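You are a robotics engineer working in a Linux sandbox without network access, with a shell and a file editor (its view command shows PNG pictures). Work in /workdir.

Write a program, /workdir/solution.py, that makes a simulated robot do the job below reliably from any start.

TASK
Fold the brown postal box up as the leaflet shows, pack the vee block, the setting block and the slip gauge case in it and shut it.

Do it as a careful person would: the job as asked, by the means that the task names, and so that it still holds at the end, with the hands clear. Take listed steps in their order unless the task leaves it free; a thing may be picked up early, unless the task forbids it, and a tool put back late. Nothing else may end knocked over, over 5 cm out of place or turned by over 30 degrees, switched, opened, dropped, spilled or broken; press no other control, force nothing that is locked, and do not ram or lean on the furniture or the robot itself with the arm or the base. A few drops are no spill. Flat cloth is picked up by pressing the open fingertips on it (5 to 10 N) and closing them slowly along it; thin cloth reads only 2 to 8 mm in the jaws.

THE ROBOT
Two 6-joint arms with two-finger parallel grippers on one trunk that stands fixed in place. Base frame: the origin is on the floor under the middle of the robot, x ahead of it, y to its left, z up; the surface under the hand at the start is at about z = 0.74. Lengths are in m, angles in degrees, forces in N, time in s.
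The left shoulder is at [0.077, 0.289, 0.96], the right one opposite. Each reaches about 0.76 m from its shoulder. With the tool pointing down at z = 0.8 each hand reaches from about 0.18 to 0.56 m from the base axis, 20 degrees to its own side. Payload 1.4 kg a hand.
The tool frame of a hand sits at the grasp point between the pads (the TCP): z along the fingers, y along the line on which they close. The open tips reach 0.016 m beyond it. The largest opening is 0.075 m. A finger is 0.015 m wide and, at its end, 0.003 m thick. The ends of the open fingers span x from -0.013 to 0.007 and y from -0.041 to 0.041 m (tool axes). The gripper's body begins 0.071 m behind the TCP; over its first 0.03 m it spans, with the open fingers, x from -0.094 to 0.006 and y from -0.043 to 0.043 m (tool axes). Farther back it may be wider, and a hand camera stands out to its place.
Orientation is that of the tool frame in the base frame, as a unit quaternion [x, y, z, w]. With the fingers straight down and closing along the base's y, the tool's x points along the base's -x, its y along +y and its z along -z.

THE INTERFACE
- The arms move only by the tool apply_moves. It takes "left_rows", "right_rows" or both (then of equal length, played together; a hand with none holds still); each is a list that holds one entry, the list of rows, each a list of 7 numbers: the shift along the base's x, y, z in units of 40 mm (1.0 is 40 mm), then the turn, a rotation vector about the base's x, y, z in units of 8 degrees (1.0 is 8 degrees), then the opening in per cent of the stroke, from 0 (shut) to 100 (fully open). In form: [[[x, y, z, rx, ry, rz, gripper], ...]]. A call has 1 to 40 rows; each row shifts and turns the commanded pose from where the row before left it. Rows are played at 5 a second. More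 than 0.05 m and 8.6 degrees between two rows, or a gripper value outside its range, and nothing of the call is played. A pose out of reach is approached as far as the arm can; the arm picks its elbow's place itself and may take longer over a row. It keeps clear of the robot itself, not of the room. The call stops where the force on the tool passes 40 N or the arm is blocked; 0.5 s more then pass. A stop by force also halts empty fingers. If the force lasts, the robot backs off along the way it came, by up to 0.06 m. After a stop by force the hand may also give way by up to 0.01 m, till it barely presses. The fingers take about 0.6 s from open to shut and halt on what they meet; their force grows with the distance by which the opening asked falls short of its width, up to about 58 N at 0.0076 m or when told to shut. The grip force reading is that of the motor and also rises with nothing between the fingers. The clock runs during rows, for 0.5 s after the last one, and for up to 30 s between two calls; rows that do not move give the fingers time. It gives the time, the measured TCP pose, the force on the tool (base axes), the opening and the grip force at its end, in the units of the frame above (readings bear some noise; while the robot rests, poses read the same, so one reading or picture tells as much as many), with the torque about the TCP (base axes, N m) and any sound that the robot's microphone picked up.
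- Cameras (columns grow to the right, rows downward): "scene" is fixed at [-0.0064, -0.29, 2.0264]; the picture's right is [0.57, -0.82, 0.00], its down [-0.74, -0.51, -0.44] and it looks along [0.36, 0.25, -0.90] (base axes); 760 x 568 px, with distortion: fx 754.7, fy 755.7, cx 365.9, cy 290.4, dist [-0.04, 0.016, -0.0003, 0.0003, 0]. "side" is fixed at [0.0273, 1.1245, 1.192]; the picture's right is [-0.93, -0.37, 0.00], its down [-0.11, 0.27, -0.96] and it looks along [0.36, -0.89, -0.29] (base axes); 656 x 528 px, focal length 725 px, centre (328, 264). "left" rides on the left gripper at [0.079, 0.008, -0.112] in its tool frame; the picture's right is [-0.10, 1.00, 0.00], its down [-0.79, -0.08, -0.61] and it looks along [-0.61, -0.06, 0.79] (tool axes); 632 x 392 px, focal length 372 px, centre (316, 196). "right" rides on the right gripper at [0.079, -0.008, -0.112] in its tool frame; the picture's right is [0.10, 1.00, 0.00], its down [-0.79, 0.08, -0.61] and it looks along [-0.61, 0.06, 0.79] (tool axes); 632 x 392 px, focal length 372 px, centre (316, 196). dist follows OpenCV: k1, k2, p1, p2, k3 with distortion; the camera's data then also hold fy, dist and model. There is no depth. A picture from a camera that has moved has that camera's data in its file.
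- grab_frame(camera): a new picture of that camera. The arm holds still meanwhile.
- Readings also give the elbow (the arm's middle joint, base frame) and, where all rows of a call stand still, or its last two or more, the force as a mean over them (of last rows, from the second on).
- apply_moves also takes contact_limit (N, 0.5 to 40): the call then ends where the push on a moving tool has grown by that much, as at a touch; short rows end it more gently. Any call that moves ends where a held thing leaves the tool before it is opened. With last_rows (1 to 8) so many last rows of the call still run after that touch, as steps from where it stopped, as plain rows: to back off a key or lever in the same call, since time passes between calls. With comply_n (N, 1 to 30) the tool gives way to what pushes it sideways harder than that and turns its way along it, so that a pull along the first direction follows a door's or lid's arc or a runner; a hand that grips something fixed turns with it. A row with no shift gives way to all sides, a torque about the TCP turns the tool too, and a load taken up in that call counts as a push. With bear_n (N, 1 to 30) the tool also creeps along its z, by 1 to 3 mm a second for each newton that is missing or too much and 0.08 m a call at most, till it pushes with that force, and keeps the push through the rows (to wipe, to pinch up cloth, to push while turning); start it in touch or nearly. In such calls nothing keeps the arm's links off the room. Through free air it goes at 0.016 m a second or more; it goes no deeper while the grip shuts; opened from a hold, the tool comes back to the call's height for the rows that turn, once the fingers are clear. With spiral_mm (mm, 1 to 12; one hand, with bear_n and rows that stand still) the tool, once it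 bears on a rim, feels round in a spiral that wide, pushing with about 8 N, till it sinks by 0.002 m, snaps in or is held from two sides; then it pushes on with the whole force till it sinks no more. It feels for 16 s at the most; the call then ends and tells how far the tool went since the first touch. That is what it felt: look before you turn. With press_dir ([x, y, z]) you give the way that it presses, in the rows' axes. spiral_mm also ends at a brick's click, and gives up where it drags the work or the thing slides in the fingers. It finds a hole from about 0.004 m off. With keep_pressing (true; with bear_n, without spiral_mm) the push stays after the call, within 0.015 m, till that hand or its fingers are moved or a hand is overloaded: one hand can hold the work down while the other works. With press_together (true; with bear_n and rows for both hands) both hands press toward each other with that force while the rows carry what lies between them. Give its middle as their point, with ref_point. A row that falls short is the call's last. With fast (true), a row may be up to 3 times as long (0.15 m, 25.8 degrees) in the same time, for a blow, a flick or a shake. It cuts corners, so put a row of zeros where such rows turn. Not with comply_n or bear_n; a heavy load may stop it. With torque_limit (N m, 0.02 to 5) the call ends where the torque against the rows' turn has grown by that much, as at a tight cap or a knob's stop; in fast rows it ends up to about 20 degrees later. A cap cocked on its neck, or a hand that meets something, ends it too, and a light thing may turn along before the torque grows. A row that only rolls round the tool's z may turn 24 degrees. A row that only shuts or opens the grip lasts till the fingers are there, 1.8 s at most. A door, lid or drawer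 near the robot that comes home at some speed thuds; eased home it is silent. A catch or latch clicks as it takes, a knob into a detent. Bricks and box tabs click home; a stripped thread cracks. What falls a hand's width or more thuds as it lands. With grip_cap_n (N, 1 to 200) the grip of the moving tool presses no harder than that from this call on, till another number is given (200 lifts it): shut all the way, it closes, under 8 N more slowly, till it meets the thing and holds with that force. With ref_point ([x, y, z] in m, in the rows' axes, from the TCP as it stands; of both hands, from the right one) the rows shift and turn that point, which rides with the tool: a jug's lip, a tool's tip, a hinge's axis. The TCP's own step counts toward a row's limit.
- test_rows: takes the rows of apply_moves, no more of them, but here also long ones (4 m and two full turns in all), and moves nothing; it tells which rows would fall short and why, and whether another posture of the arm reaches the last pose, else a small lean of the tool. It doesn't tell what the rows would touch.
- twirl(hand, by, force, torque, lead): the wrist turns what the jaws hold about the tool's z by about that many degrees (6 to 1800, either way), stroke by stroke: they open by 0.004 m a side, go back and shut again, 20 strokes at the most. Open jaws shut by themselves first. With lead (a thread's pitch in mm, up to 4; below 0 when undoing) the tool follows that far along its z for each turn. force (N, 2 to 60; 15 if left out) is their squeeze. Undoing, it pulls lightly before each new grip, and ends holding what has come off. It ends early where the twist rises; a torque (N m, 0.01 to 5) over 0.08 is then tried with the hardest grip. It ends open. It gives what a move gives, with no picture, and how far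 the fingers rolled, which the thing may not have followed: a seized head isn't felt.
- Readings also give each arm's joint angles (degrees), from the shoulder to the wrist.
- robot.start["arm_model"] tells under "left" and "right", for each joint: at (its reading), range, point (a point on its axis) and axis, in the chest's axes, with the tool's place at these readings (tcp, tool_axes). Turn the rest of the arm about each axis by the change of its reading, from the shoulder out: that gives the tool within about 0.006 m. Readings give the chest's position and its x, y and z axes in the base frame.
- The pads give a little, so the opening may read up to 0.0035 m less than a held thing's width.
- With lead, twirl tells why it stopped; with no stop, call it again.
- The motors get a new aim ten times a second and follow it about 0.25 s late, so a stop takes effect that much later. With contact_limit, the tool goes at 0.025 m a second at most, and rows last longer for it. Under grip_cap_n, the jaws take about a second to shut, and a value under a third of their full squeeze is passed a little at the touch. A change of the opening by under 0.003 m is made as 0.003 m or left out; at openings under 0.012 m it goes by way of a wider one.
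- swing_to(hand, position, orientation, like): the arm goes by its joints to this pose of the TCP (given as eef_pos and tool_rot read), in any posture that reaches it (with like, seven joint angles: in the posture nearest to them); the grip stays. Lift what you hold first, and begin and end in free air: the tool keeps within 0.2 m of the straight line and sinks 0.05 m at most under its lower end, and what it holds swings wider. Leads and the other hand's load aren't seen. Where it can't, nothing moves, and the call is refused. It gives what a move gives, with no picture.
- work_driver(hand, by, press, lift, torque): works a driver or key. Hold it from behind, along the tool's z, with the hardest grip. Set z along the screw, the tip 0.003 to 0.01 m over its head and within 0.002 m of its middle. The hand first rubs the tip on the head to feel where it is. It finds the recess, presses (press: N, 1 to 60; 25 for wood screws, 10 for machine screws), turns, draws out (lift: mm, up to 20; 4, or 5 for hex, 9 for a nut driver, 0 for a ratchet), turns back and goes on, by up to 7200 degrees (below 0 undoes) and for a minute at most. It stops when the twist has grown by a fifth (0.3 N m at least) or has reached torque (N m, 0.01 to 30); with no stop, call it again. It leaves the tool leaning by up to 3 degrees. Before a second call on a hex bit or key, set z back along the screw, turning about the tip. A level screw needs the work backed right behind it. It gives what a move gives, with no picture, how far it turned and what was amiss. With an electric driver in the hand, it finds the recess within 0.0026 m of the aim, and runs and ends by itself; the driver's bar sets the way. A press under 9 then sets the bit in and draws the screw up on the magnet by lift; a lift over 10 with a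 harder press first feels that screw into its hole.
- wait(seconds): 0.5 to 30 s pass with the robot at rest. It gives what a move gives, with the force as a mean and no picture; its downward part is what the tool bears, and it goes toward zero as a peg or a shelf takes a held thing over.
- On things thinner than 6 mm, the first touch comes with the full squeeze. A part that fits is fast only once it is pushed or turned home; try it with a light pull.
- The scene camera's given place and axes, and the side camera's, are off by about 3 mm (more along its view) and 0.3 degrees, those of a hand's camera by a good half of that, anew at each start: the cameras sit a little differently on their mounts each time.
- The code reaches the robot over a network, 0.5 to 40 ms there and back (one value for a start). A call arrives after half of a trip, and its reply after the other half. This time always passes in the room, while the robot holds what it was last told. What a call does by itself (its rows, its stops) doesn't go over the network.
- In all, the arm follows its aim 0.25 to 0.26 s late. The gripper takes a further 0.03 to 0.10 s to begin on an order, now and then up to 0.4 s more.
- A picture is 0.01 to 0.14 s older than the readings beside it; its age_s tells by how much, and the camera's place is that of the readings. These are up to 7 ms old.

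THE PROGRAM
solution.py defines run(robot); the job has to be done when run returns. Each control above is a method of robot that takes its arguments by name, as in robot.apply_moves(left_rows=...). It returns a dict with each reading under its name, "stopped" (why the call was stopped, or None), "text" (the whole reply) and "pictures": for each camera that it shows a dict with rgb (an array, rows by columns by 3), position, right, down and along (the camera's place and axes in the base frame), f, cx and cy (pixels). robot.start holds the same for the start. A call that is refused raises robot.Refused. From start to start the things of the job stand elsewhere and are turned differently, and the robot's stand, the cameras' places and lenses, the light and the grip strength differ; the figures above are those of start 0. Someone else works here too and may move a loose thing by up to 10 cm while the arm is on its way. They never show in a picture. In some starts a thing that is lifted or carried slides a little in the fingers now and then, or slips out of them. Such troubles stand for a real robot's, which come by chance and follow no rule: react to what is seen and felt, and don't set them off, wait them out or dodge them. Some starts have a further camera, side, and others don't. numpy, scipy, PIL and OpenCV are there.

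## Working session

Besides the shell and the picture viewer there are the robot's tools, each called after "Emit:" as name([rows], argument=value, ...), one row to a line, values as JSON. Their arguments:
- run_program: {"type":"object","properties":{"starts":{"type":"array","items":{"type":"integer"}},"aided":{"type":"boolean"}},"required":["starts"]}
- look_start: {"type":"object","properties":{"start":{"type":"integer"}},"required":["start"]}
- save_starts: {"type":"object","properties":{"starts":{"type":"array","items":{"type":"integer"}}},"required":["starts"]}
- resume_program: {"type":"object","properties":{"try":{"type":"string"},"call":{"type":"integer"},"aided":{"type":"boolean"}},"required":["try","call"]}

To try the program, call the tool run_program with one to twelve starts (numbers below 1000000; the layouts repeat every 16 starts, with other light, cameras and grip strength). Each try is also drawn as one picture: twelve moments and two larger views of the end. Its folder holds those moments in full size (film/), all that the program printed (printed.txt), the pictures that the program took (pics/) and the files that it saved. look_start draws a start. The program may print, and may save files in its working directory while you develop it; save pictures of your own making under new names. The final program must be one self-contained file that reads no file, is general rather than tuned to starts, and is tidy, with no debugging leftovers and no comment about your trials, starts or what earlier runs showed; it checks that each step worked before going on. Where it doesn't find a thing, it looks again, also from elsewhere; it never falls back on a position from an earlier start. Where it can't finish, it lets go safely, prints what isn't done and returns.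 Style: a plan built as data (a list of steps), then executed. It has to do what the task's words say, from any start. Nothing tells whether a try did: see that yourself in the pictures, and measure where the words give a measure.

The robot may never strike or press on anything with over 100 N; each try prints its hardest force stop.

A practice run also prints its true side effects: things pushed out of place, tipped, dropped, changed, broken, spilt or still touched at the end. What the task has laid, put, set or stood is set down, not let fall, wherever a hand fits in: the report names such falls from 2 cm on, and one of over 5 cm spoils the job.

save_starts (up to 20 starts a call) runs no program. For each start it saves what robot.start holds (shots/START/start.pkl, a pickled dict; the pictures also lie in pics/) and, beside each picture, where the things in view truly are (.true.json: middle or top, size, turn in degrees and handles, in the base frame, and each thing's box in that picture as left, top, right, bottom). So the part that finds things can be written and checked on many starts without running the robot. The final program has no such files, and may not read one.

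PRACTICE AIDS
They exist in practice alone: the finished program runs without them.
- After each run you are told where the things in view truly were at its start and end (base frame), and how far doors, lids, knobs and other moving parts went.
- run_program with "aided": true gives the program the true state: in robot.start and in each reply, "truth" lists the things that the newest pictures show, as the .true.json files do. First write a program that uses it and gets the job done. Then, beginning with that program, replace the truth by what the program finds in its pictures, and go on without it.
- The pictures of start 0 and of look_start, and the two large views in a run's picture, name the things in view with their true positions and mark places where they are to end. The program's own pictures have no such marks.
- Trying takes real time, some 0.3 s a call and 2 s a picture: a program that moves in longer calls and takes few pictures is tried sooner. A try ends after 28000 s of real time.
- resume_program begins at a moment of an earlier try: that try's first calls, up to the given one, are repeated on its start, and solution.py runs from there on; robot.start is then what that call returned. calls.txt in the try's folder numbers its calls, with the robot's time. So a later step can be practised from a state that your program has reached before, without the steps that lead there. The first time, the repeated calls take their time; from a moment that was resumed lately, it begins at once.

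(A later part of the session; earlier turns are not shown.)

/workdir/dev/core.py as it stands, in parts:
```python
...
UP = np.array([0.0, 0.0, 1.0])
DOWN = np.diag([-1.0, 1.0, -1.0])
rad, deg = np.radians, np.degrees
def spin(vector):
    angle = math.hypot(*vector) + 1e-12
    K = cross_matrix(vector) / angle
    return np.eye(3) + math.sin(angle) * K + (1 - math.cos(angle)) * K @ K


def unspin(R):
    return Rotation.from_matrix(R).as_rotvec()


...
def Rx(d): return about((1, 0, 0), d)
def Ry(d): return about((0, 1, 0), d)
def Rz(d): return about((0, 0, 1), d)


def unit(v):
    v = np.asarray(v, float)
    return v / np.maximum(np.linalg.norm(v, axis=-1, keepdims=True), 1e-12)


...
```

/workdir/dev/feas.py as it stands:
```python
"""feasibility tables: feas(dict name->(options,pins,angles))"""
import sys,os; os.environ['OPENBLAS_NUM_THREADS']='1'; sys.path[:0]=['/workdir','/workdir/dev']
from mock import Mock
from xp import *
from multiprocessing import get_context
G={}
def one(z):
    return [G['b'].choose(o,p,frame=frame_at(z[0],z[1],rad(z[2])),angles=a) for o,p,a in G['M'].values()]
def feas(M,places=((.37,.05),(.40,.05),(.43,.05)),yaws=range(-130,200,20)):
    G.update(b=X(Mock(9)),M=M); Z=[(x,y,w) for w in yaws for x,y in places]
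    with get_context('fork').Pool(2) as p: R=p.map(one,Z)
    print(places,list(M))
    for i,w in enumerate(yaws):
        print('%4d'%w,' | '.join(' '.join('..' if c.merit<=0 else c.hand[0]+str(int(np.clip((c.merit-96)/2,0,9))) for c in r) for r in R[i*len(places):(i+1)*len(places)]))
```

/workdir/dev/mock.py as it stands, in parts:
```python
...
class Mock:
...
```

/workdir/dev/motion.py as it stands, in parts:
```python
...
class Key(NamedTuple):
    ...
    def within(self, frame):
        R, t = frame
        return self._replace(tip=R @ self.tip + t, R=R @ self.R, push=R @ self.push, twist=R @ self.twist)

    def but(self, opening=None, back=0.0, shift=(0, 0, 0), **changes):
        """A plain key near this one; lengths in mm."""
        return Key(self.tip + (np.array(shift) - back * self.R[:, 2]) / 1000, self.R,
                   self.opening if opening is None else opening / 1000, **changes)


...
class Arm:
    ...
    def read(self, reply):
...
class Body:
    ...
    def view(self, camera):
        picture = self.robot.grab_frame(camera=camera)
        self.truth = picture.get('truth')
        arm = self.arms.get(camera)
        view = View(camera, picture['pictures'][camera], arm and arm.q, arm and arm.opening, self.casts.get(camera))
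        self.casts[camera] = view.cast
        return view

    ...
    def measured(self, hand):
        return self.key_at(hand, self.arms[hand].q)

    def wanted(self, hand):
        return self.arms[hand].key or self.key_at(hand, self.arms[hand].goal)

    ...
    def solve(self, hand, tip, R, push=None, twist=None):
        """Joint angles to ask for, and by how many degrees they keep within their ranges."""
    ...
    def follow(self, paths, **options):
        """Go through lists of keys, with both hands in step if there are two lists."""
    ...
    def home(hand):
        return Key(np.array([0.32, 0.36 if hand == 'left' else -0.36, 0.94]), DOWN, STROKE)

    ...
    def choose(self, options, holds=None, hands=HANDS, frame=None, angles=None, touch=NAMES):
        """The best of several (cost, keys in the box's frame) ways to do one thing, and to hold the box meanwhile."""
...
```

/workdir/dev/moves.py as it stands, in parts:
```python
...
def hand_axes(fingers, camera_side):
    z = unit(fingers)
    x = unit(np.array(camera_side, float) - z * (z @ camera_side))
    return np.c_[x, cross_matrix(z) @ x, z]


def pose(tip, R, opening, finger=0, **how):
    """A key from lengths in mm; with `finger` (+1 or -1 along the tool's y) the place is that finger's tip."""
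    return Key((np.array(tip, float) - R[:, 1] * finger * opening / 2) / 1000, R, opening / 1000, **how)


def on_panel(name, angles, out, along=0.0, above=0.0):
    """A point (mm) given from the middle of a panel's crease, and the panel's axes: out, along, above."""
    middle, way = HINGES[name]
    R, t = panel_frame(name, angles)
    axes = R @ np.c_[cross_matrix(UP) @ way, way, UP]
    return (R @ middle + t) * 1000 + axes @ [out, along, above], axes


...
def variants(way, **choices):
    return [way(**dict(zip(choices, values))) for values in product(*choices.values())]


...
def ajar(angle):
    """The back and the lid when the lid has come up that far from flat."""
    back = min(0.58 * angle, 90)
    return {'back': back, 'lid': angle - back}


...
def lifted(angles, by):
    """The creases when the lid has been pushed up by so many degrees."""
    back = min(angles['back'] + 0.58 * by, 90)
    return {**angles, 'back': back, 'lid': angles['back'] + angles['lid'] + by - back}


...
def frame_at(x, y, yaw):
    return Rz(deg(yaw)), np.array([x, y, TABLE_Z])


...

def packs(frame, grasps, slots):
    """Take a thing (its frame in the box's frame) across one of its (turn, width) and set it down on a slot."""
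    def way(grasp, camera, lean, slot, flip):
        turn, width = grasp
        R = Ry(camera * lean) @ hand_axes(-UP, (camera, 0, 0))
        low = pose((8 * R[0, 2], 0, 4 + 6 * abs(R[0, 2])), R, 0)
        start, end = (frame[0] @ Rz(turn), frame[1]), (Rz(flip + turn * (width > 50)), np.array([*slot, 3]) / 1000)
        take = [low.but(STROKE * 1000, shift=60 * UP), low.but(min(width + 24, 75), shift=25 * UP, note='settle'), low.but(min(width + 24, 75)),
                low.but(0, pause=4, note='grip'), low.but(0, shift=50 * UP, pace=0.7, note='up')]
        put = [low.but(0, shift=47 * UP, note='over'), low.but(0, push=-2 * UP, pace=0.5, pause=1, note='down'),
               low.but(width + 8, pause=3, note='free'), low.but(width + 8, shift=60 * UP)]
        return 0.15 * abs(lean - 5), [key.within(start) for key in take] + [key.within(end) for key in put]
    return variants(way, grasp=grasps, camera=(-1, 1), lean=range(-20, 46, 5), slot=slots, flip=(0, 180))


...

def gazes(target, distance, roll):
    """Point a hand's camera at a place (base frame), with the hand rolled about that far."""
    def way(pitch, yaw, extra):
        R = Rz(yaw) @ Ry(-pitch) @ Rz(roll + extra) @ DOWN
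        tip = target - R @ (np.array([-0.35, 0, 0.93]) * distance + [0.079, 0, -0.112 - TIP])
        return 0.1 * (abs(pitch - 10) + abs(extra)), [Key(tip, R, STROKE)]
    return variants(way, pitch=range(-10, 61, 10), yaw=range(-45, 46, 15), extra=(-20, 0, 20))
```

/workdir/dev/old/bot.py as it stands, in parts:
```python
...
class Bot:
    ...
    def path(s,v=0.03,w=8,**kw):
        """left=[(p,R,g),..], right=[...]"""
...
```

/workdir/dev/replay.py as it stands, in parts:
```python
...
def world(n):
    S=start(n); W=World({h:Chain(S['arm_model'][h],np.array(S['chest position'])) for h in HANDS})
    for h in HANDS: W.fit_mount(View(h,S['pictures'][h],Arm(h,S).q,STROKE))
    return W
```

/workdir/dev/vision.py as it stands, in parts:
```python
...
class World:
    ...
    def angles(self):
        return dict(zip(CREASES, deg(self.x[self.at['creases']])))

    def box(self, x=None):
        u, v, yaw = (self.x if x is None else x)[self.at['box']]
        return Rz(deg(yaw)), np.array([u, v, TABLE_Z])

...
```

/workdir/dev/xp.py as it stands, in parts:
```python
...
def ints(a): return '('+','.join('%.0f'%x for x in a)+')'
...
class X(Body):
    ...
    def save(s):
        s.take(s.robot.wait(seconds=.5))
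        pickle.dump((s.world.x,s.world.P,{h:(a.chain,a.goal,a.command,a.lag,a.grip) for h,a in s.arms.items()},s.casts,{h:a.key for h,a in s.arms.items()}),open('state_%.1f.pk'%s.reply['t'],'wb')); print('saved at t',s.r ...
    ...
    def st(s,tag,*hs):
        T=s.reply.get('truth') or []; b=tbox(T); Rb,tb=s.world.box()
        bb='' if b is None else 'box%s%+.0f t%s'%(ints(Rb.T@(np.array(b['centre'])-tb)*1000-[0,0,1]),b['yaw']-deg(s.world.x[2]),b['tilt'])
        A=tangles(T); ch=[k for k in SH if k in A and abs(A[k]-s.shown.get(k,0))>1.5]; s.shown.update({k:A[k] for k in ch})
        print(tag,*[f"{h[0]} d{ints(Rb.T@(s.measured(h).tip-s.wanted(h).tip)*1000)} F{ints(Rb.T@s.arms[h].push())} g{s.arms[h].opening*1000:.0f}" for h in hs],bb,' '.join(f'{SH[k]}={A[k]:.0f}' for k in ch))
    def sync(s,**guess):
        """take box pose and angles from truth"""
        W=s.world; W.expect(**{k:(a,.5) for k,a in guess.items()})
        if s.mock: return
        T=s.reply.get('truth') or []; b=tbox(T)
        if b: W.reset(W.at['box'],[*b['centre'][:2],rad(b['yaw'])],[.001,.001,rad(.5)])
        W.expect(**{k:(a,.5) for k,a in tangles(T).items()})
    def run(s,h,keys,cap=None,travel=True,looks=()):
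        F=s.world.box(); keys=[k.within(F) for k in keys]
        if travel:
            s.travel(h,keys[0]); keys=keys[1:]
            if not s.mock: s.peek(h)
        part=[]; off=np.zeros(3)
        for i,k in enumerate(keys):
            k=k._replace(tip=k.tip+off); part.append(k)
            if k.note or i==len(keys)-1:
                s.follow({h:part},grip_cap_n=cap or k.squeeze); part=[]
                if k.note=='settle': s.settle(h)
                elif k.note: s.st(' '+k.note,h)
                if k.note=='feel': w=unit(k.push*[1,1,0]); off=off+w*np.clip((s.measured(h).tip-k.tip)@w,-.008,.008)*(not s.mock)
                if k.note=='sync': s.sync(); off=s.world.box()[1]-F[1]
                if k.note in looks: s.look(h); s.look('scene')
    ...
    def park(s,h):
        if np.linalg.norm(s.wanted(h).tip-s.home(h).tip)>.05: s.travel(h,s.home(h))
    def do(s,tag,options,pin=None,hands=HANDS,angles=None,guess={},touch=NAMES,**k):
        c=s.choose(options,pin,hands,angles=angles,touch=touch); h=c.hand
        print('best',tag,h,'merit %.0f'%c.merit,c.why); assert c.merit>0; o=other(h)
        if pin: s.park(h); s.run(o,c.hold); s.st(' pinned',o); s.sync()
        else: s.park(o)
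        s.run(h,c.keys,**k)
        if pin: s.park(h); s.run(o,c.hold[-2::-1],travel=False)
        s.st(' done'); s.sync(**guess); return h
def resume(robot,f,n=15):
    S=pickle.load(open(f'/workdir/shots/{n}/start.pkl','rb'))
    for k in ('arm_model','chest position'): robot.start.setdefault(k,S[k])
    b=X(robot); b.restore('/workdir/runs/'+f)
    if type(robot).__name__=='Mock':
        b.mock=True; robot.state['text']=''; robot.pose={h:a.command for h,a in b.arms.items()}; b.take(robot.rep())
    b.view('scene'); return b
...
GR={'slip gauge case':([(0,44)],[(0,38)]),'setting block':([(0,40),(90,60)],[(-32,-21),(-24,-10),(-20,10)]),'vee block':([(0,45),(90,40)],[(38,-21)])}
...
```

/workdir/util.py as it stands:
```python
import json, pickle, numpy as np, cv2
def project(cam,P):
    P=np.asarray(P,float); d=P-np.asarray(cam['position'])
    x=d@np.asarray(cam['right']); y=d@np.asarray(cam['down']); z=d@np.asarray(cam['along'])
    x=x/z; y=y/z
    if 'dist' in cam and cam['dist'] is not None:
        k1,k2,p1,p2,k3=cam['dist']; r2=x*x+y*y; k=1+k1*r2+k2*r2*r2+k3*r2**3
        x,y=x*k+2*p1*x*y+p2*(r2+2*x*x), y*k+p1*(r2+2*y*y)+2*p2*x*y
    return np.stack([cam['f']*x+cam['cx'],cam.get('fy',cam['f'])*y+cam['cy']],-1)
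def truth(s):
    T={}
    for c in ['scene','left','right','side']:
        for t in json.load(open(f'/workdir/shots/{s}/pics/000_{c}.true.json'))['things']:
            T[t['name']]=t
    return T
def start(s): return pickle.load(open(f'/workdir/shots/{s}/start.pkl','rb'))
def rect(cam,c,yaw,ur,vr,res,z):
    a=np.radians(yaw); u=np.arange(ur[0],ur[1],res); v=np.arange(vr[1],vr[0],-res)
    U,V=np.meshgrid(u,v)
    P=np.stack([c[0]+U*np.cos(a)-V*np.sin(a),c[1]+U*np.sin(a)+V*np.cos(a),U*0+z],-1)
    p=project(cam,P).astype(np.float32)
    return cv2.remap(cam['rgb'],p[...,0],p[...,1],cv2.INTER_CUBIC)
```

Emit:
resume_program(try="057_start15", call=461, aided=true)

```text
start 15: the program ran to its end; ended at 937 s after 20 calls; force stops 0; side effects: none; picture: runs/059_start15/film.png
truly, at the start (base frame, m): brown postal box middle [0.428, 0.008, 0.741], turned -45.0 degrees; vee block middle [0.608, -0.138, 0.752], turned -61.0 degrees; brown postal box inside top [0.429, 0.009, 0.743], turned -45.0 degrees; setting block middle [0.703, -0.279, 0.75], turned 60.0 degrees; slip gauge case middle [0.664, -0.053, 0.751], turned 60.0 degrees; brown postal box left side middle [0.357, 0.08, 0.741], turned to 0.0 degrees (shut 90.0, open 0.0); brown postal box left front ear middle [0.292, 0.015, 0.741], turned to 0.0 degrees (shut 90.0, open 0.0); brown postal box inner wall middle [0.332, -0.087, 0.741], turned to -0.0 degrees (shut 90.0, open 0.0); brown postal box right front ear middle [0.434, -0.128, 0.741], turned to 0.0 degrees (shut 90.0, open 0.0); brown postal box left back ear middle [0.422, 0.143, 0.741], turned to 0.0 degrees (shut 90.0, open 0.0); brown postal box wall top middle [0.348, -0.071, 0.741], turned to -0.0 degrees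 (shut 90.0, open 0.0); brown postal box front wall middle [0.364, -0.056, 0.741], turned to -0.0 degrees (shut 90.0, open 0.0); brown postal box back wall middle [0.493, 0.072, 0.741], turned to -0.0 degrees (shut 90.0, open 0.0); brown postal box right side middle [0.499, -0.063, 0.741], turned to 0.0 degrees (shut 90.0, open 0.0); brown postal box left lid wing middle [0.491, 0.199, 0.741], turned to 0.0 degrees (shut 90.0, open 0.0); brown postal box lid middle [0.554, 0.132, 0.741], turned to -0.0 degrees (shut 90.0, open 0.0)
truly, at the end (base frame, m): brown postal box middle [0.293, -0.004, 0.741], turned -22.0 degrees; vee block middle [0.428, 0.03, 0.752], turned -99.0 degrees; brown postal box inside top [0.294, -0.003, 0.743], turned -22.0 degrees; setting block middle [0.666, -0.371, 0.75], turned 62.0 degrees; slip gauge case middle [0.664, -0.053, 0.751], turned 60.0 degrees; brown postal box lid middle [0.34, 0.112, 0.826], turned to 35.3 degrees (shut 90.0, open 0.0); brown postal box back wall middle [0.326, 0.077, 0.753], turned to 35.1 degrees (shut 90.0, open 0.0); brown postal box left back ear middle [0.264, 0.082, 0.76], turned to 88.1 degrees (shut 90.0, open 0.0); brown postal box right back ear middle [0.374, 0.038, 0.76], turned to 86.5 degrees (shut 90.0, open 0.0); brown postal box lid flap middle [0.343, 0.119, 0.893], turned to 93.7 degrees (shut 90.0, open 0.0); brown postal box left side middle [0.218, 0.026, 0.761], turned to 91.2 degrees (shut 90.0, open 0.0); brown postal box right lid wing middle [0.405, 0.072, 0.833], turned to 96.3 degrees (shut 90.0, open 0.0); brown postal box left lid wing middle [0.267, 0.128, 0.833], turned to 100.2 degrees (shut 90.0, open 0.0); brown postal box right side middle [0.368, -0.035, 0.761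], turned to 91.1 degrees (shut 90.0, open 0.0); brown postal box wall top middle [0.267, -0.068, 0.78], turned to 89.3 degrees (shut 90.0, open 0.0); brown postal box inner wall middle [0.269, -0.064, 0.761], turned to 89.7 degrees (shut 90.0, open 0.0)
truly, parts that move: brown postal box left side turns from 90 (shut) to 0 (open) degrees: 0 at the start, 0 to 91.2 on the way, 91.2 at the end; brown postal box left front ear turns from 90 (shut) to 0 (open) degrees: 0 at the start, 0 to 0 on the way, 0 at the end; brown postal box inner wall turns from 90 (shut) to 0 (open) degrees: -0 at the start, -0 to 89.7 on the way, 89.7 at the end; brown postal box right front ear turns from 90 (shut) to 0 (open) degrees: 0 at the start, 0 to 0 on the way, 0 at the end; brown postal box left back ear turns from 90 (shut) to 0 (open) degrees: 0 at the start, 0 to 90.3 on the way, 88.1 at the end; brown postal box wall top turns from 90 (shut) to 0 (open) degrees: -0 at the start, -0 to 89.3 on the way, 89.3 at the end; brown postal box front wall turns from 90 (shut) to 0 (open) degrees: -0 at the start, -0 to 89.2 on the way, 89.2 at the end; brown postal box back wall turns from 90 (shut) to 0 (open) degrees: -0 at the start, -0 to 69.1 on the way, 35.1 at the end
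start box(0,0,0)+0 t0 s-=91 s+=91 be-=88 be+=86 fr=89 tp=89 in=90 bk=16 lid=28 w-=100 w+=96
best 96.43855758020896 joints 13 pin 12
 s l d(-3,-3,2) F(0,-0,-1) g0 box(1,-17,4)+1 t3 bk=37 lid=47 fl=94
 s l d(-3,-8,4) F(0,-1,-2) g0 box(1,-17,2)-0 t1 bk=49 lid=58
 sync l d(-8,-15,4) F(0,-1,-2) g0 box(1,-17,0)+1 t0 be+=87 bk=51 lid=70
 s l d(-8,5,7) F(1,-7,-8) g0 box(0,0,0)+0 t0 be-=90 be+=94 bk=61
 s l d(-8,9,13) F(2,-8,-14) g0 box(0,0,0)+0 t0 be-=88 be+=99 bk=63 lid=68
 s l d(-8,14,20) F(3,-8,-21) g0 box(0,0,0)+0 t0 be+=103 bk=65
 s l d(-8,20,22) F(3,-7,-25) g0 box(0,0,0)+0 t0 be+=107
 top l d(-9,30,9) F(1,-7,-25) g0 box(0,0,0)+0 t0 be+=111 bk=67 lid=66
saved at t 932.3
eased l d(1,8,2) F(0,-1,-2) g0 box(-0,-129,0)+1 t0 be+=86 bk=35 lid=35
```

```bash
cd /workdir
cat > /tmp/reach.py <<'E'
import sys; sys.path[:0]=['/workdir','/workdir/dev']
from feas import *
from util import truth
b=X(Mock(9)); ch=b.arms['right'].chain; print(ch.foot,np.abs(ch.links),ch.shoulder,ch.wrist)
D=np.arange(.3,.8,.005)
for off in (0,20,40,60,75,90):
    row=[]
    for beta in (0,12):
      for cam in (1,-1):
        best=0
        for lean in range(0,(46 if cam==1 else 36),5):
            R=Rz(off)@Rx(-beta)@Ry(-lean)@hand_axes(-UP,(-cam,0,0))
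            tip=ch.foot+np.outer(D,[1,0,0])+[0,0,.75]
            m=b.solve('right',tip,np.broadcast_to(R,(len(D),3,3)))[1]
            if (m>2).any(): best=max(best,D[m>2].max())
        row.append(best)
    print(off,['%.3f'%r for r in row])
for s in range(16):
    T=truth(s); out=[]
    for n in GR:
        p=np.array(T[n]['centre']); o=[]
        for h in ('right','left'):
            d=p-b.arms[h].chain.foot; a=abs((T[n]['yaw']-deg(math.atan2(d[1],d[0]))+90)%180-90); o.append('%.2f/%2.0f'%(math.hypot(*d[:2]),a))
        out.append(' '.join(o))
    B=T['brown postal box']; print('%2d'%s,' | '.join(out),'| box',B['centre'][:2],B['yaw'])
E
python3 /tmp/reach.py
```

```text
[ 0.1 -0.3  0. ] [0.3 0.3 0.1] (0.019998499453042846+0.9599j) [-0.  -0.  -0.2]
0 ['0.680', '0.000', '0.680', '0.000']
20 ['0.675', '0.000', '0.690', '0.000']
40 ['0.645', '0.000', '0.675', '0.000']
60 ['0.600', '0.605', '0.645', '0.645']
75 ['0.555', '0.550', '0.605', '0.600']
90 ['0.530', '0.530', '0.585', '0.580']
 0 0.39/76 0.65/39 | 0.58/28 0.77/23 | 0.48/52 0.63/65 | box [0.37, 0.101] 39.0
 1 0.57/14 0.62/75 | 0.41/70 0.61/ 0 | 0.52/13 0.51/85 | box [0.343, 0.082] 138.0
 2 0.72/72 0.72/59 | 0.55/79 0.66/20 | 0.59/ 6 0.76/44 | box [0.536, 0.079] 134.0
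 3 0.53/87 0.68/29 | 0.41/50 0.58/23 | 0.35/35 0.51/52 | box [0.397, 0.093] -73.0
 4 0.71/44 0.73/87 | 0.58/ 4 0.65/62 | 0.61/67 0.73/15 | box [0.377, 0.148] -55.0
 5 0.70/68 0.68/16 | 0.36/14 0.56/89 | 0.62/78 0.54/40 | box [0.327, 0.159] 156.0
 6 0.72/81 0.60/28 | 0.49/74 0.69/48 | 0.57/66 0.55/ 1 | box [0.359, 0.158] -47.0
 7 0.59/ 7 0.57/56 | 0.49/ 0 0.59/66 | 0.53/82 0.67/23 | box [0.376, 0.185] -56.0
 8 0.73/56 0.58/ 3 | 0.64/ 2 0.64/54 | 0.45/29 0.53/46 | box [0.4, 0.185] 11.0
 9 0.59/83 0.61/23 | 0.58/59 0.72/67 | 0.49/80 0.57/31 | box [0.35, 0.055] -30.0
10 0.59/27 0.58/35 | 0.46/39 0.56/70 | 0.74/66 0.72/18 | box [0.454, 0.24] -18.0
11 0.58/14 0.67/71 | 0.47/33 0.63/31 | 0.45/64 0.54/42 | box [0.358, 0.062] -75.0
12 0.48/40 0.62/25 | 0.61/17 0.70/71 | 0.42/73 0.66/11 | box [0.358, 0.067] -76.0
13 0.28/51 0.54/40 | 0.47/14 0.67/74 | 0.43/80 0.54/24 | box [0.387, 0.067] -58.0
14 0.47/58 0.68/ 1 | 0.55/65 0.56/50 | 0.65/28 0.68/26 | box [0.39, 0.076] -26.0
15 0.65/38 0.70/90 | 0.64/58 0.87/78 | 0.57/77 0.70/22 | box [0.428, 0.008] -45.0
```

```bash
cd /workdir
python3 - <<'E'
s=open('dev/moves.py').read()
a=s.index('def packs('); b=s.index('def gazes(')
s=s[:a]+'''def carries_to(frame, size, weight, slots):
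    """Take a thing that lies at `frame` (in the box's frame) and set it down at one of the (u, v, height, turn)."""
    def way(turn, camera, lean, slot, flip):
        width = size[turn == 0]
        R = Ry(camera * lean) @ hand_axes(-UP, (camera, 0, 0))
        low = pose((8 * R[0, 2], 0, 4 + 6 * abs(R[0, 2])), R, 0)
        start, end = (frame[0] @ Rz(turn), frame[1]), (Rz(slot[3] + turn + flip), np.array(slot[:3]) / 1000)
        high = low.but(0, shift=52 * UP, push=weight * UP, note='trim')
        wide, swing = min(width + 26, 75), unspin(end[0] @ start[0].T)
        gate = end[1] + unit(start[1] - end[1]) * min(0.16, 0.8 * np.linalg.norm(start[1] - end[1]))
        if gate[1] > 0.07:
            gate = np.array([math.copysign(0.16, gate[0]), 0.07, 0])
        take = [low.but(75, shift=60 * UP), low.but(wide, shift=28 * UP, note='settle'), low.but(wide), low.but(0, pause=4, note='grip'), high]
        put = [high, low.but(0, push=-2 * UP, pace=0.5, pause=1, note='down'), low.but(width + 8, pause=3, note='free'),
               low.but(width + 8, shift=60 * UP)]
        between = [high._replace(note=note).within((spin(s * swing) @ start[0], start[1] + s * (gate - start[1])))
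                   for s, note in ((0.33, ''), (0.66, ''), (1, 'trim'))]
        return 0.15 * abs(lean - 5) + 4 * (width > 50), [*[key.within(start) for key in take], *between, *[key.within(end) for key in put]]
    return variants(way, turn=[0, 90][:1 + (size[0] < 65)], camera=(-1, 1), lean=range(-20, 46, 5), slot=slots, flip=(0, 180))


def draws(place, height, shift, force):
    """Press on top of a thing with the shut fingers and draw it along the table."""
    pull = unit([*shift, 0]) * 0.6 * force - force * UP

    def way(heading, lean, roll):
        R = Rz(heading) @ Ry(lean) @ Rz(roll) @ DOWN
        on, there = pose((*place, height + 1), R, 0), (*shift, 0)
        return 0.1 * lean, [
            on.but(shift=40 * UP), on.but(shift=8 * UP, note='settle'), on.but(shift=-2 * UP), on.but(push=-force * UP, note='on'), on.but(push=pull),
            on.but(shift=there, push=pull, pace=0.7, pause=2, note='drawn'), on.but(shift=there, push=-force * UP), on.but(shift=there),
            on.but(shift=there + 40 * UP)]
    return variants(way, heading=range(0, 360, 20), lean=(0, 20, 40, 55, 68), roll=range(0, 360, 90))


def shuts(angles):
    """Stand the lid up, push the back wall upright, and stroke forwards along the lid to bring it down."""
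    def way(camera, tilt, lean, place):
        def at(spot, share=1.0, push=(0, 0), **how):
            R = Rx(-lean * share) @ Ry(tilt) @ hand_axes(-UP, (camera, 0, 0))
            return pose((place, *spot[-2:]), R, 0, push=np.array([0.0, *push]), **how)

        def lid(back, lid, out, gap=4):
            return on_panel('lid', {'back': back, 'lid': lid}, out, 0, -gap)[0]

        def hook(state, gap, **how):
            key = at(lid(state['back'], state['lid'], 135, 1.5) + [0, gap, 0], 0.8, **how)
            return key._replace(tip=key.tip + 0.024 * key.R[:, 2])
        first = hook(angles, 22)
        return 0.3 * abs(tilt) + 0.2 * (40 - lean) + 0.05 * abs(place), [
            first.but(back=40), first, *[hook(lifted(angles, by), 0, push=(-1, 0)) for by in np.linspace(0, 80 - angles['back'] - angles['lid'], 4)],
            at(lid(48, 52, 105), 0.8), at(lid(56, 58, 105), 0.8, note='stood'), at(lid(36, 38, 105)), at(lid(36, 38, 60)), at(lid(36, 38, 10), note='low'),
            *[at(lid(back, 40, 10), push=(-force, 0), pace=0.6, note='b') for back, force in ((55, 2), (75, 4), (90, 5))],
            at((45, 50), 0.8, (-5, -1), pace=0.6, note='s'), at((15, 49), 0.5, (-3, -2), pace=0.6, note='s'),
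            at((-20, 45), 0.2, (-2, -2), pace=0.6, note='s'), at((-45, 41), 0.1, (-2, -4), pace=0.6, note='s'),
            at((-45, 41), 0.1, (-2, -12), note='12'), at((-45, 41), 0.1, (-2, -22), pause=2, note='top'), at((-45, 41), 0.1, note='ease'),
            at((-45, 55), 0.1, note='55'), at((-30, 130), 0.1)]
    return variants(way, camera=(-1, 1), tilt=(-24, -12, 0, 12, 24), lean=(25, 32, 40), place=(-30, 0, 30))


'''+s[b:]
open('dev/moves.py','w').write(s)
s=open('dev/xp.py').read()
s=s.replace("                elif k.note: s.st(' '+k.note,h)","""                elif k.note=='trim':
                    for _ in range(3):
                        miss=k.tip-off-s.measured(h).tip; print('  trim',ints(miss*1000),end='')
                        if np.linalg.norm(miss)<.003 or s.mock: break
                        off=off+.8*miss; k=k._replace(tip=k.tip+.8*miss); s.follow({h:[k._replace(pause=1)]})
                    print()
                elif k.note: s.st(' '+k.note,h)""")
s=s[:s.index('GR={')]+'''GR={'slip gauge case':((72,44,22),1.5,[(0,38,3,0)]),'setting block':((60,40,20),3,[(-32,-21,3,0),(-26,-18,3,0)]),'vee block':((40,45,25),2.5,[(40,-21,3,0),(40,-21,3,90)])}
def item(b,n):
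    b.view('scene'); t=[t for t in b.truth if t['name']==n][0]; Rb,tb=b.world.box(); R,p=frame_at(*t['centre'][:2],rad(t['yaw'])); print(n,t['centre'],t['yaw']); return Rb.T@R,Rb.T@(p-tb)
'''
open('dev/xp.py','w').write(s)
E
cat > solution.py <<'E'
import sys; sys.path[:0]=['/workdir/dev','/workdir']
from xp import *
def run(robot):
    b=resume(robot,'056_start15/state_826.2.pk'); A=b.world.angles; b.st('start')
    for n in ('vee block','slip gauge case','setting block'):
        for i in range(1 if b.mock else 4):
            b.park('right'); F=item(b,n); Rb,tb=b.world.box()
            if np.linalg.norm(F[1])<.08: break
            o=carries_to(F,*GR[n])
            if b.choose(o,touch=()).merit>103: b.do('pack',o,touch=())
            else: b.do('draw',draws(F[1][:2]*1000,GR[n][0][2],(Rb.T@(np.array([.52,-.2,.74])-tb)-F[1])[:2]*1000,5))
    b.save()
    b.do('shut',shuts(A()),looks=('top',),angles=ajar(0)); b.save()
E
python3 dev/mock.py 15 | grep -E "best|Error|Trouble|line"
```

```text
best pack right merit 113 joints
best draw right merit 112 joints
best draw right merit 112 joints
best shut left merit 112 joints
```

Emit:
resume_program(try="056_start15", call=415, aided=true)

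```text
start 15: the program ran to its end; ended at 1039 s after 127 calls; force stops 0; side effects: post box lid is still touched; picture: runs/060_start15/film.png
truly, at the start (base frame, m): brown postal box middle [0.428, 0.008, 0.741], turned -45.0 degrees; vee block middle [0.608, -0.138, 0.752], turned -61.0 degrees; brown postal box inside top [0.429, 0.009, 0.743], turned -45.0 degrees; setting block middle [0.703, -0.279, 0.75], turned 60.0 degrees; slip gauge case middle [0.664, -0.053, 0.751], turned 60.0 degrees; brown postal box left side middle [0.357, 0.08, 0.741], turned to 0.0 degrees (shut 90.0, open 0.0); brown postal box left front ear middle [0.292, 0.015, 0.741], turned to 0.0 degrees (shut 90.0, open 0.0); brown postal box inner wall middle [0.332, -0.087, 0.741], turned to -0.0 degrees (shut 90.0, open 0.0); brown postal box right front ear middle [0.434, -0.128, 0.741], turned to 0.0 degrees (shut 90.0, open 0.0); brown postal box left back ear middle [0.422, 0.143, 0.741], turned to 0.0 degrees (shut 90.0, open 0.0); brown postal box wall top middle [0.348, -0.071, 0.741], turned to -0.0 degrees (shut 90.0, open 0.0); brown postal box front wall middle [0.364, -0.056, 0.741], turned to -0.0 degrees (shut 90.0, open 0.0); brown postal box back wall middle [0.493, 0.072, 0.741], turned to -0.0 degrees (shut 90.0, open 0.0); brown postal box right side middle [0.499, -0.063, 0.741], turned to 0.0 degrees (shut 90.0, open 0.0); brown postal box left lid wing middle [0.491, 0.199, 0.741], turned to 0.0 degrees (shut 90.0, open 0.0); brown postal box lid middle [0.554, 0.132, 0.741], turned to -0.0 degrees (shut 90.0, open 0.0)
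truly, at the end (base frame, m): brown postal box middle [0.386, -0.043, 0.741], turned -6.0 degrees; vee block middle [0.422, -0.076, 0.755], turned -96.0 degrees; brown postal box inside top [0.387, -0.042, 0.743], turned -6.0 degrees; setting block middle [0.355, -0.065, 0.753], turned -6.0 degrees; slip gauge case middle [0.389, -0.012, 0.754], turned -6.0 degrees; brown postal box lid flap middle [0.391, 0.004, 0.898], turned to 93.8 degrees (shut 90.0, open 0.0); brown postal box lid middle [0.395, 0.033, 0.838], turned to 46.1 degrees (shut 90.0, open 0.0); brown postal box left lid wing middle [0.319, 0.027, 0.838], turned to 100.2 degrees (shut 90.0, open 0.0); brown postal box right lid wing middle [0.468, 0.011, 0.837], turned to 96.3 degrees (shut 90.0, open 0.0); brown postal box back wall middle [0.395, 0.038, 0.758], turned to 57.2 degrees (shut 90.0, open 0.0); brown postal box left back ear middle [0.335, 0.031, 0.76], turned to 88.2 degrees (shut 90.0, open 0.0); brown postal box right back ear middle [0.453, 0.019, 0.76], turned to 87.7 degrees (shut 90.0, open 0.0); brown postal box left side middle [0.306, -0.035, 0.761], turned to 91.2 degrees (shut 90.0, open 0.0); brown postal box right side middle [0.467, -0.052, 0.761], turned to 91.1 degrees (shut 90.0, open 0.0); brown postal box wall top middle [0.379, -0.112, 0.779], turned to 89.2 degrees (shut 90.0, open 0.0); brown postal box inner wall middle [0.379, -0.108, 0.761], turned to 89.7 degrees (shut 90.0, open 0.0)
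truly, parts that move: brown postal box left side turns from 90 (shut) to 0 (open) degrees: 0 at the start, 0 to 91.2 on the way, 91.2 at the end; brown postal box left front ear turns from 90 (shut) to 0 (open) degrees: 0 at the start, 0 to 0 on the way, 0 at the end; brown postal box inner wall turns from 90 (shut) to 0 (open) degrees: -0 at the start, -0 to 89.7 on the way, 89.7 at the end; brown postal box right front ear turns from 90 (shut) to 0 (open) degrees: 0 at the start, 0 to 0 on the way, 0 at the end; brown postal box left back ear turns from 90 (shut) to 0 (open) degrees: 0 at the start, 0 to 90.8 on the way, 88.2 at the end; brown postal box wall top turns from 90 (shut) to 0 (open) degrees: -0 at the start, -0 to 89.3 on the way, 89.2 at the end; brown postal box front wall turns from 90 (shut) to 0 (open) degrees: -0 at the start, -0 to 89.2 on the way, 89.2 at the end; brown postal box back wall turns from 90 (shut) to 0 (open) degrees: -0 at the start, -0 to 90.7 on the way, 57.2 at the end
3,-0,3)  trim (-3,0,-5)
  trim (4,1,3)  trim (-2,-0,-3)  trim (0,-0,2)
  trim (-0,0,1)
 down r d(-9,-7,-5) F(1,1,-1) g40 box(0,0,0)+0 t0 
 free r d(-4,-3,-3) F(0,0,1) g48 box(0,0,0)+0 t0 
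 done box(0,0,0)+0 t0 
vee block [0.432, 0.021, 0.755] -100.0
slip gauge case [0.664, -0.053, 0.751] 60.0
best draw right merit 112 joints
 on r d(-2,-1,-2) F(0,1,-5) g0 box(0,0,0)+0 t0 
 drawn r d(-3,-3,-1) F(-1,-1,-6) g0 box(0,0,0)+0 t0 
 done box(0,0,0)+0 t0 
slip gauge case [0.518, -0.198, 0.751] 60.0
best pack right merit 114 joints
 grip r d(-3,1,-4) F(-0,-0,2) g44 box(0,-1,0)-0 t0 
  trim (-0,-2,1)
  trim (2,-2,1)  trim (1,1,0)
  trim (-0,0,1)
 down r d(-7,-7,-4) F(1,1,-2) g44 box(0,-1,0)-0 t0 
 free r d(-3,-1,-1) F(0,0,0) g52 box(0,-1,0)-0 t0 
 done box(0,-1,0)-0 t0 
slip gauge case [0.404, 0.087, 0.754] -10.0
setting block [0.703, -0.279, 0.75] 60.0
best draw right merit 112 joints
 on r d(-2,3,-1) F(0,-0,-5) g0 box(0,0,0)+0 t0 
 drawn r d(-19,-6,-20) F(-3,0,-2) g0 box(0,0,0)+0 t0 
 done box(0,0,0)+0 t0 
setting block [0.691, -0.276, 0.75] 59.0
best draw right merit 112 joints
 on r d(-3,1,-1) F(0,-0,-5) g0 box(0,0,0)+0 t0 
 drawn r d(-18,-6,-20) F(-3,1,-2) g0 box(0,0,0)+0 t0 
 done box(0,0,0)+0 t0 
setting block [0.664, -0.268, 0.75] 51.0
best pack right merit 105 chest
 grip r d(-0,1,-3) F(-1,-1,1) g40 box(0,0,0)+0 t0 
  trim (-0,-1,5)  trim (-2,0,-6)  trim (4,-0,7)
  trim (0,-2,-1)
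  trim (2,-1,0)
 down r d(-8,-5,-7) F(1,0,-1) g40 box(0,0,0)+0 t0 
 free r d(-4,-1,-3) F(0,-0,0) g48 box(0,0,0)+0 t0 
 done box(0,0,0)+0 t0 
setting block [0.366, 0.037, 0.753] -10.0
saved at t 1009.1
best shut left merit 112 joints
 stood l d(-1,4,-1) F(0,-1,-1) g0 box(0,-1,0)-0 t0 be+=87 bk=52 lid=60
 low l d(-5,2,-2) F(1,-1,-0) g0 box(0,-1,0)-0 t0 bk=29 lid=46
 b l d(-2,1,-1) F(0,-2,0) g0 box(0,-1,0)-0 t0 bk=51 lid=39
 b l d(-8,-14,5) F(0,-1,0) g0 box(3,-75,0)+4 t0 bk=28 lid=35
 b l d(-6,-17,12) F(0,-1,-2) g0 box(3,-75,0)+4 t0 lid=40
 s l d(-7,-15,6) F(0,-1,-1) g0 box(3,-75,0)+4 t0 bk=41 lid=46
 s l d(-6,-1,-1) F(0,-2,-2) g0 box(3,-75,0)+4 t0 bk=60 lid=49
 s l d(-4,8,2) F(0,-3,-4) g0 box(3,-75,0)+4 t0 be-=90 be+=90 bk=91 lid=54
 s l d(-2,5,5) F(0,-3,-6) g0 box(4,-101,0)+4 t0 lid=61
 12 l d(-3,5,2) F(-1,-2,-13) g0 box(4,-101,0)+4 t0 lid=77
 top l d(-6,7,-1) F(-1,-1,-22) g0 box(4,-101,0)+4 t0 
 ease l d(0,7,6) F(0,-1,-3) g0 box(4,-101,0)+4 t0 lid=62
 55 l d(-2,10,-1) F(-0,-1,0) g0 box(4,-101,0)+4 t0 bk=83 lid=51
 done box(4,-101,0)+4 t0 be-=88 be+=88 bk=58 lid=46
saved at t 1038.8
```

```bash
cd /workdir
grep wait runs/060_start15/calls.txt | tail -2
cat > solution.py <<'E'
import sys; sys.path[:0]=['/workdir/dev','/workdir']
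from xp import *
def run(robot):
    b=resume(robot,'060_start15/state_1038.8.pk'); A=b.world.angles; b.st('start')
    def way(camera,tilt,lean):
        def at(spot,push=(0,0),note='s',**how):
            return pose((0,*spot),Rx(-lean)@Ry(tilt)@hand_axes(-UP,(camera,0,0)),0,push=np.array([0.,*push]),pace=.6,note=note,**how)
        return abs(tilt)*.3,[at((130,130)),at((100,66)),at((70,62),(-1,0)),at((45,60),(-2,-1)),at((15,58),(-2,-2)),at((-15,60),(-1,-2)),at((-30,64),(0,-2)),at((-15,60),(1,-2)),at((-10,50),(1,-2)),at((-10,42),(0,-3)),at((-45,41),(-2,-4)),at((-45,41),(-2,-12)),at((-45,41),(-3,-22),'top',pause=2),at((-45,41)),at((-45,60)),at((-45,150))]
    b.follow({'left':[b.wanted('left').but(shift=(0,40,40))]}); b.sync()
    b.do('shut',variants(way,camera=(-1,1),tilt=(-24,-12,0,12,24),lean=[20]),looks=('top',),angles=ajar(0),hands=('left',)); b.save()
E
python3 dev/mock.py 15 | grep -E "best|Error|Trouble|line"
```

```text
523 1009.1 s wait
542 1038.8 s wait
best shut left merit 112 joints
```

Emit:
resume_program(try="060_start15", call=542, aided=true)

```text
start 15: the program ran to its end; ended at 1068 s after 22 calls; force stops 0; side effects: none; picture: runs/061_start15/film.png
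truly, at the start (base frame, m): brown postal box middle [0.428, 0.008, 0.741], turned -45.0 degrees; vee block middle [0.608, -0.138, 0.752], turned -61.0 degrees; brown postal box inside top [0.429, 0.009, 0.743], turned -45.0 degrees; setting block middle [0.703, -0.279, 0.75], turned 60.0 degrees; slip gauge case middle [0.664, -0.053, 0.751], turned 60.0 degrees; brown postal box left side middle [0.357, 0.08, 0.741], turned to 0.0 degrees (shut 90.0, open 0.0); brown postal box left front ear middle [0.292, 0.015, 0.741], turned to 0.0 degrees (shut 90.0, open 0.0); brown postal box inner wall middle [0.332, -0.087, 0.741], turned to -0.0 degrees (shut 90.0, open 0.0); brown postal box right front ear middle [0.434, -0.128, 0.741], turned to 0.0 degrees (shut 90.0, open 0.0); brown postal box left back ear middle [0.422, 0.143, 0.741], turned to 0.0 degrees (shut 90.0, open 0.0); brown postal box wall top middle [0.348, -0.071, 0.741], turned to -0.0 degrees (shut 90.0, open 0.0); brown postal box front wall middle [0.364, -0.056, 0.741], turned to -0.0 degrees (shut 90.0, open 0.0); brown postal box back wall middle [0.493, 0.072, 0.741], turned to -0.0 degrees (shut 90.0, open 0.0); brown postal box right side middle [0.499, -0.063, 0.741], turned to 0.0 degrees (shut 90.0, open 0.0); brown postal box left lid wing middle [0.491, 0.199, 0.741], turned to 0.0 degrees (shut 90.0, open 0.0); brown postal box lid middle [0.554, 0.132, 0.741], turned to -0.0 degrees (shut 90.0, open 0.0)
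truly, at the end (base frame, m): brown postal box middle [0.387, -0.085, 0.741], turned -8.0 degrees; vee block middle [0.422, -0.119, 0.755], turned -98.0 degrees; brown postal box inside top [0.387, -0.084, 0.743], turned -8.0 degrees; setting block middle [0.355, -0.106, 0.753], turned -8.0 degrees; slip gauge case middle [0.391, -0.053, 0.754], turned -8.0 degrees; brown postal box lid flap middle [0.397, -0.014, 0.901], turned to 94.1 degrees (shut 90.0, open 0.0); brown postal box lid middle [0.399, 0.005, 0.837], turned to 43.9 degrees (shut 90.0, open 0.0); brown postal box left lid wing middle [0.324, 0.001, 0.839], turned to 100.2 degrees (shut 90.0, open 0.0); brown postal box right lid wing middle [0.472, -0.019, 0.839], turned to 96.3 degrees (shut 90.0, open 0.0); brown postal box wall top middle [0.378, -0.153, 0.779], turned to 89.3 degrees (shut 90.0, open 0.0); brown postal box inner wall middle [0.378, -0.149, 0.761], turned to 89.7 degrees (shut 90.0, open 0.0); brown postal box left side middle [0.307, -0.074, 0.761], turned to 91.2 degrees (shut 90.0, open 0.0); brown postal box front wall middle [0.377, -0.156, 0.761], turned to 89.2 degrees (shut 90.0, open 0.0); brown postal box left back ear middle [0.338, -0.009, 0.76], turned to 88.2 degrees (shut 90.0, open 0.0); brown postal box back wall middle [0.398, -0.002, 0.756], turned to 50.3 degrees (shut 90.0, open 0.0); brown postal box right side middle [0.467, -0.096, 0.761], turned to 91.1 degrees (shut 90.0, open 0.0)
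truly, parts that move: brown postal box left side turns from 90 (shut) to 0 (open) degrees: 0 at the start, 0 to 91.2 on the way, 91.2 at the end; brown postal box left front ear turns from 90 (shut) to 0 (open) degrees: 0 at the start, 0 to 0 on the way, 0 at the end; brown postal box inner wall turns from 90 (shut) to 0 (open) degrees: -0 at the start, -0 to 89.7 on the way, 89.7 at the end; brown postal box right front ear turns from 90 (shut) to 0 (open) degrees: 0 at the start, 0 to 0 on the way, 0 at the end; brown postal box left back ear turns from 90 (shut) to 0 (open) degrees: 0 at the start, 0 to 90.8 on the way, 88.2 at the end; brown postal box wall top turns from 90 (shut) to 0 (open) degrees: -0 at the start, -0 to 89.3 on the way, 89.3 at the end; brown postal box front wall turns from 90 (shut) to 0 (open) degrees: -0 at the start, -0 to 89.2 on the way, 89.2 at the end; brown postal box back wall turns from 90 (shut) to 0 (open) degrees: -0 at the start, -0 to 90.7 on the way, 50.3 at the end
start box(0,0,0)+0 t0 s-=91 s+=91 be-=88 be+=88 tp=89 in=90 bk=57 lid=46 fl=94 w-=100 w+=96
best shut left merit 112 joints
 s l d(-4,2,-2) F(0,-0,0) g0 box(-0,0,0)+0 t0 bk=50 lid=42
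 s l d(-1,-0,0) F(-0,-1,0) g0 box(-0,0,0)+0 t0 bk=73 lid=49
 s l d(-2,-0,-3) F(-0,-1,0) g0 box(-0,0,0)+0 t0 be-=90 be+=90 bk=91 lid=58
 s l d(-4,2,-4) F(-0,-1,-1) g0 box(-0,-1,0)+0 t0 lid=77
 s l d(-2,15,-2) F(0,-3,-3) g0 box(-0,-1,0)+0 t0 fr=89
 s l d(-2,23,-5) F(0,-3,-4) g0 box(-0,-1,0)+0 t0 
 s l d(0,12,-1) F(-0,-1,-3) g0 box(-0,-1,0)+0 t0 
 s l d(-1,6,8) F(1,-1,-6) g0 box(-0,-1,0)+0 t0 
 s l d(-2,5,15) F(2,-3,-10) g0 box(-0,-1,0)+0 t0 
 s l d(3,-2,18) F(1,-3,-10) g0 box(5,-42,0)-2 t0 
 s l d(2,-0,16) F(1,-3,-17) g0 box(5,-42,0)-2 t0 
 top l d(-3,3,8) F(-0,-3,-26) g0 box(5,-42,0)-2 t0 
 s l d(4,-2,19) F(1,-2,-6) g0 box(5,-42,0)-2 t0 
 s l d(4,0,3) F(0,1,-1) g0 box(5,-42,0)-2 t0 
 s l d(2,4,-0) F(-0,1,-0) g0 box(5,-42,0)-2 t0 be-=88 be+=88 bk=55 lid=46
 done box(5,-42,0)-2 t0 
saved at t 1068.5
```

```bash
cd /workdir && python3 - <<'E'
s=open('dev/moves.py').read()
a=s.index('def shuts('); b=s.index('def gazes(')
s=s[:a]+'''def shuts(angles):
    """Stand the lid up, stroke forwards low along it so that the back wall leads, draw the flap in, and press the lid home."""
    def way(camera, tilt, leaning, place):
        def at(spot, lean, push=(0, 0), opening=0, **how):
            R = Rx(-lean) @ Ry(tilt) @ hand_axes(-UP, (camera, 0, 0))
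            return pose((place, *spot[-2:]), R, opening, np.sign(R[1, 1]), push=np.array([0.0, *push]), squeeze=10, **how)

        def behind(back, lid, out, share=1.0, gap=4, **how):
            return at(on_panel('lid', {'back': back, 'lid': lid}, out, 0, -gap)[0], share * leaning, **how)

        def hook(state, gap, **how):
            key = behind(state['back'], state['lid'], 135, 0.8, 1.5, **how)
            return key._replace(tip=key.tip + 0.024 * key.R[:, 2] + [0, gap / 1000, 0])
        first, now = hook(angles, 22), angles['back'] + angles['lid']
        return 0.3 * abs(tilt) + 0.2 * (40 - leaning) + 0.05 * abs(place), [
            first.but(back=40), first, *[hook(lifted(angles, by), 0, push=(-1, 0)) for by in np.linspace(0, 80 - now, 4)],
            behind(48, 52, 105, 0.8), behind(58, 54, 105, 0.8, note='stood'), behind(32, 34, 105), behind(32, 34, 36, note='low'),
            *[at(spot, share * leaning, (-force, 0), pace=0.6, note='s') for spot, share, force in (
                ((95, 63), 1, 1.5), ((70, 65), 1, 2), ((45, 65), 0.8, 2), ((15, 64), 0.6, 1.5), ((-25, 63), 0.5, 1))],
            at((-25, 63), 16, (0, -1), 60), at((-25, 63), -14, (0, -1), 60, note='before'), at((-25, 62), -26, (1, -2), 32, pace=0.4, note='drawn'),
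            at((-25, 57), -18, (1, -2), 32, note='in'), at((-25, 54), 12, (0, -2), 45, note='level'), at((-25, 41), 10, (0, -3), 45, pace=0.5, note='down'),
            at((-25, 41), 10, (-2, -10), 45, note='10'), at((-25, 41), 10, (-2, -20), 45, pause=2, note='top'), at((-25, 41), 10, opening=45, note='ease'),
            at((-25, 60), 10, opening=45, note='60'), at((0, 160), 10, opening=45)]
    return variants(way, camera=(-1, 1), tilt=(-24, -12, 0, 12, 24), leaning=(25, 32, 40), place=(-30, 0, 30))


'''+s[b:]
open('dev/moves.py','w').write(s)
E
cat > solution.py <<'E'
import sys; sys.path[:0]=['/workdir/dev','/workdir']
from xp import *
def run(robot):
    b=resume(robot,'060_start15/state_1009.1.pk'); A=b.world.angles; b.st('start')
    b.do('shut',shuts(A()),looks=('top',),angles=ajar(0)); b.save()
E
python3 dev/mock.py 15 | grep -E "best|Error|Trouble|line"
```

```text
best shut left merit 109 chest
```

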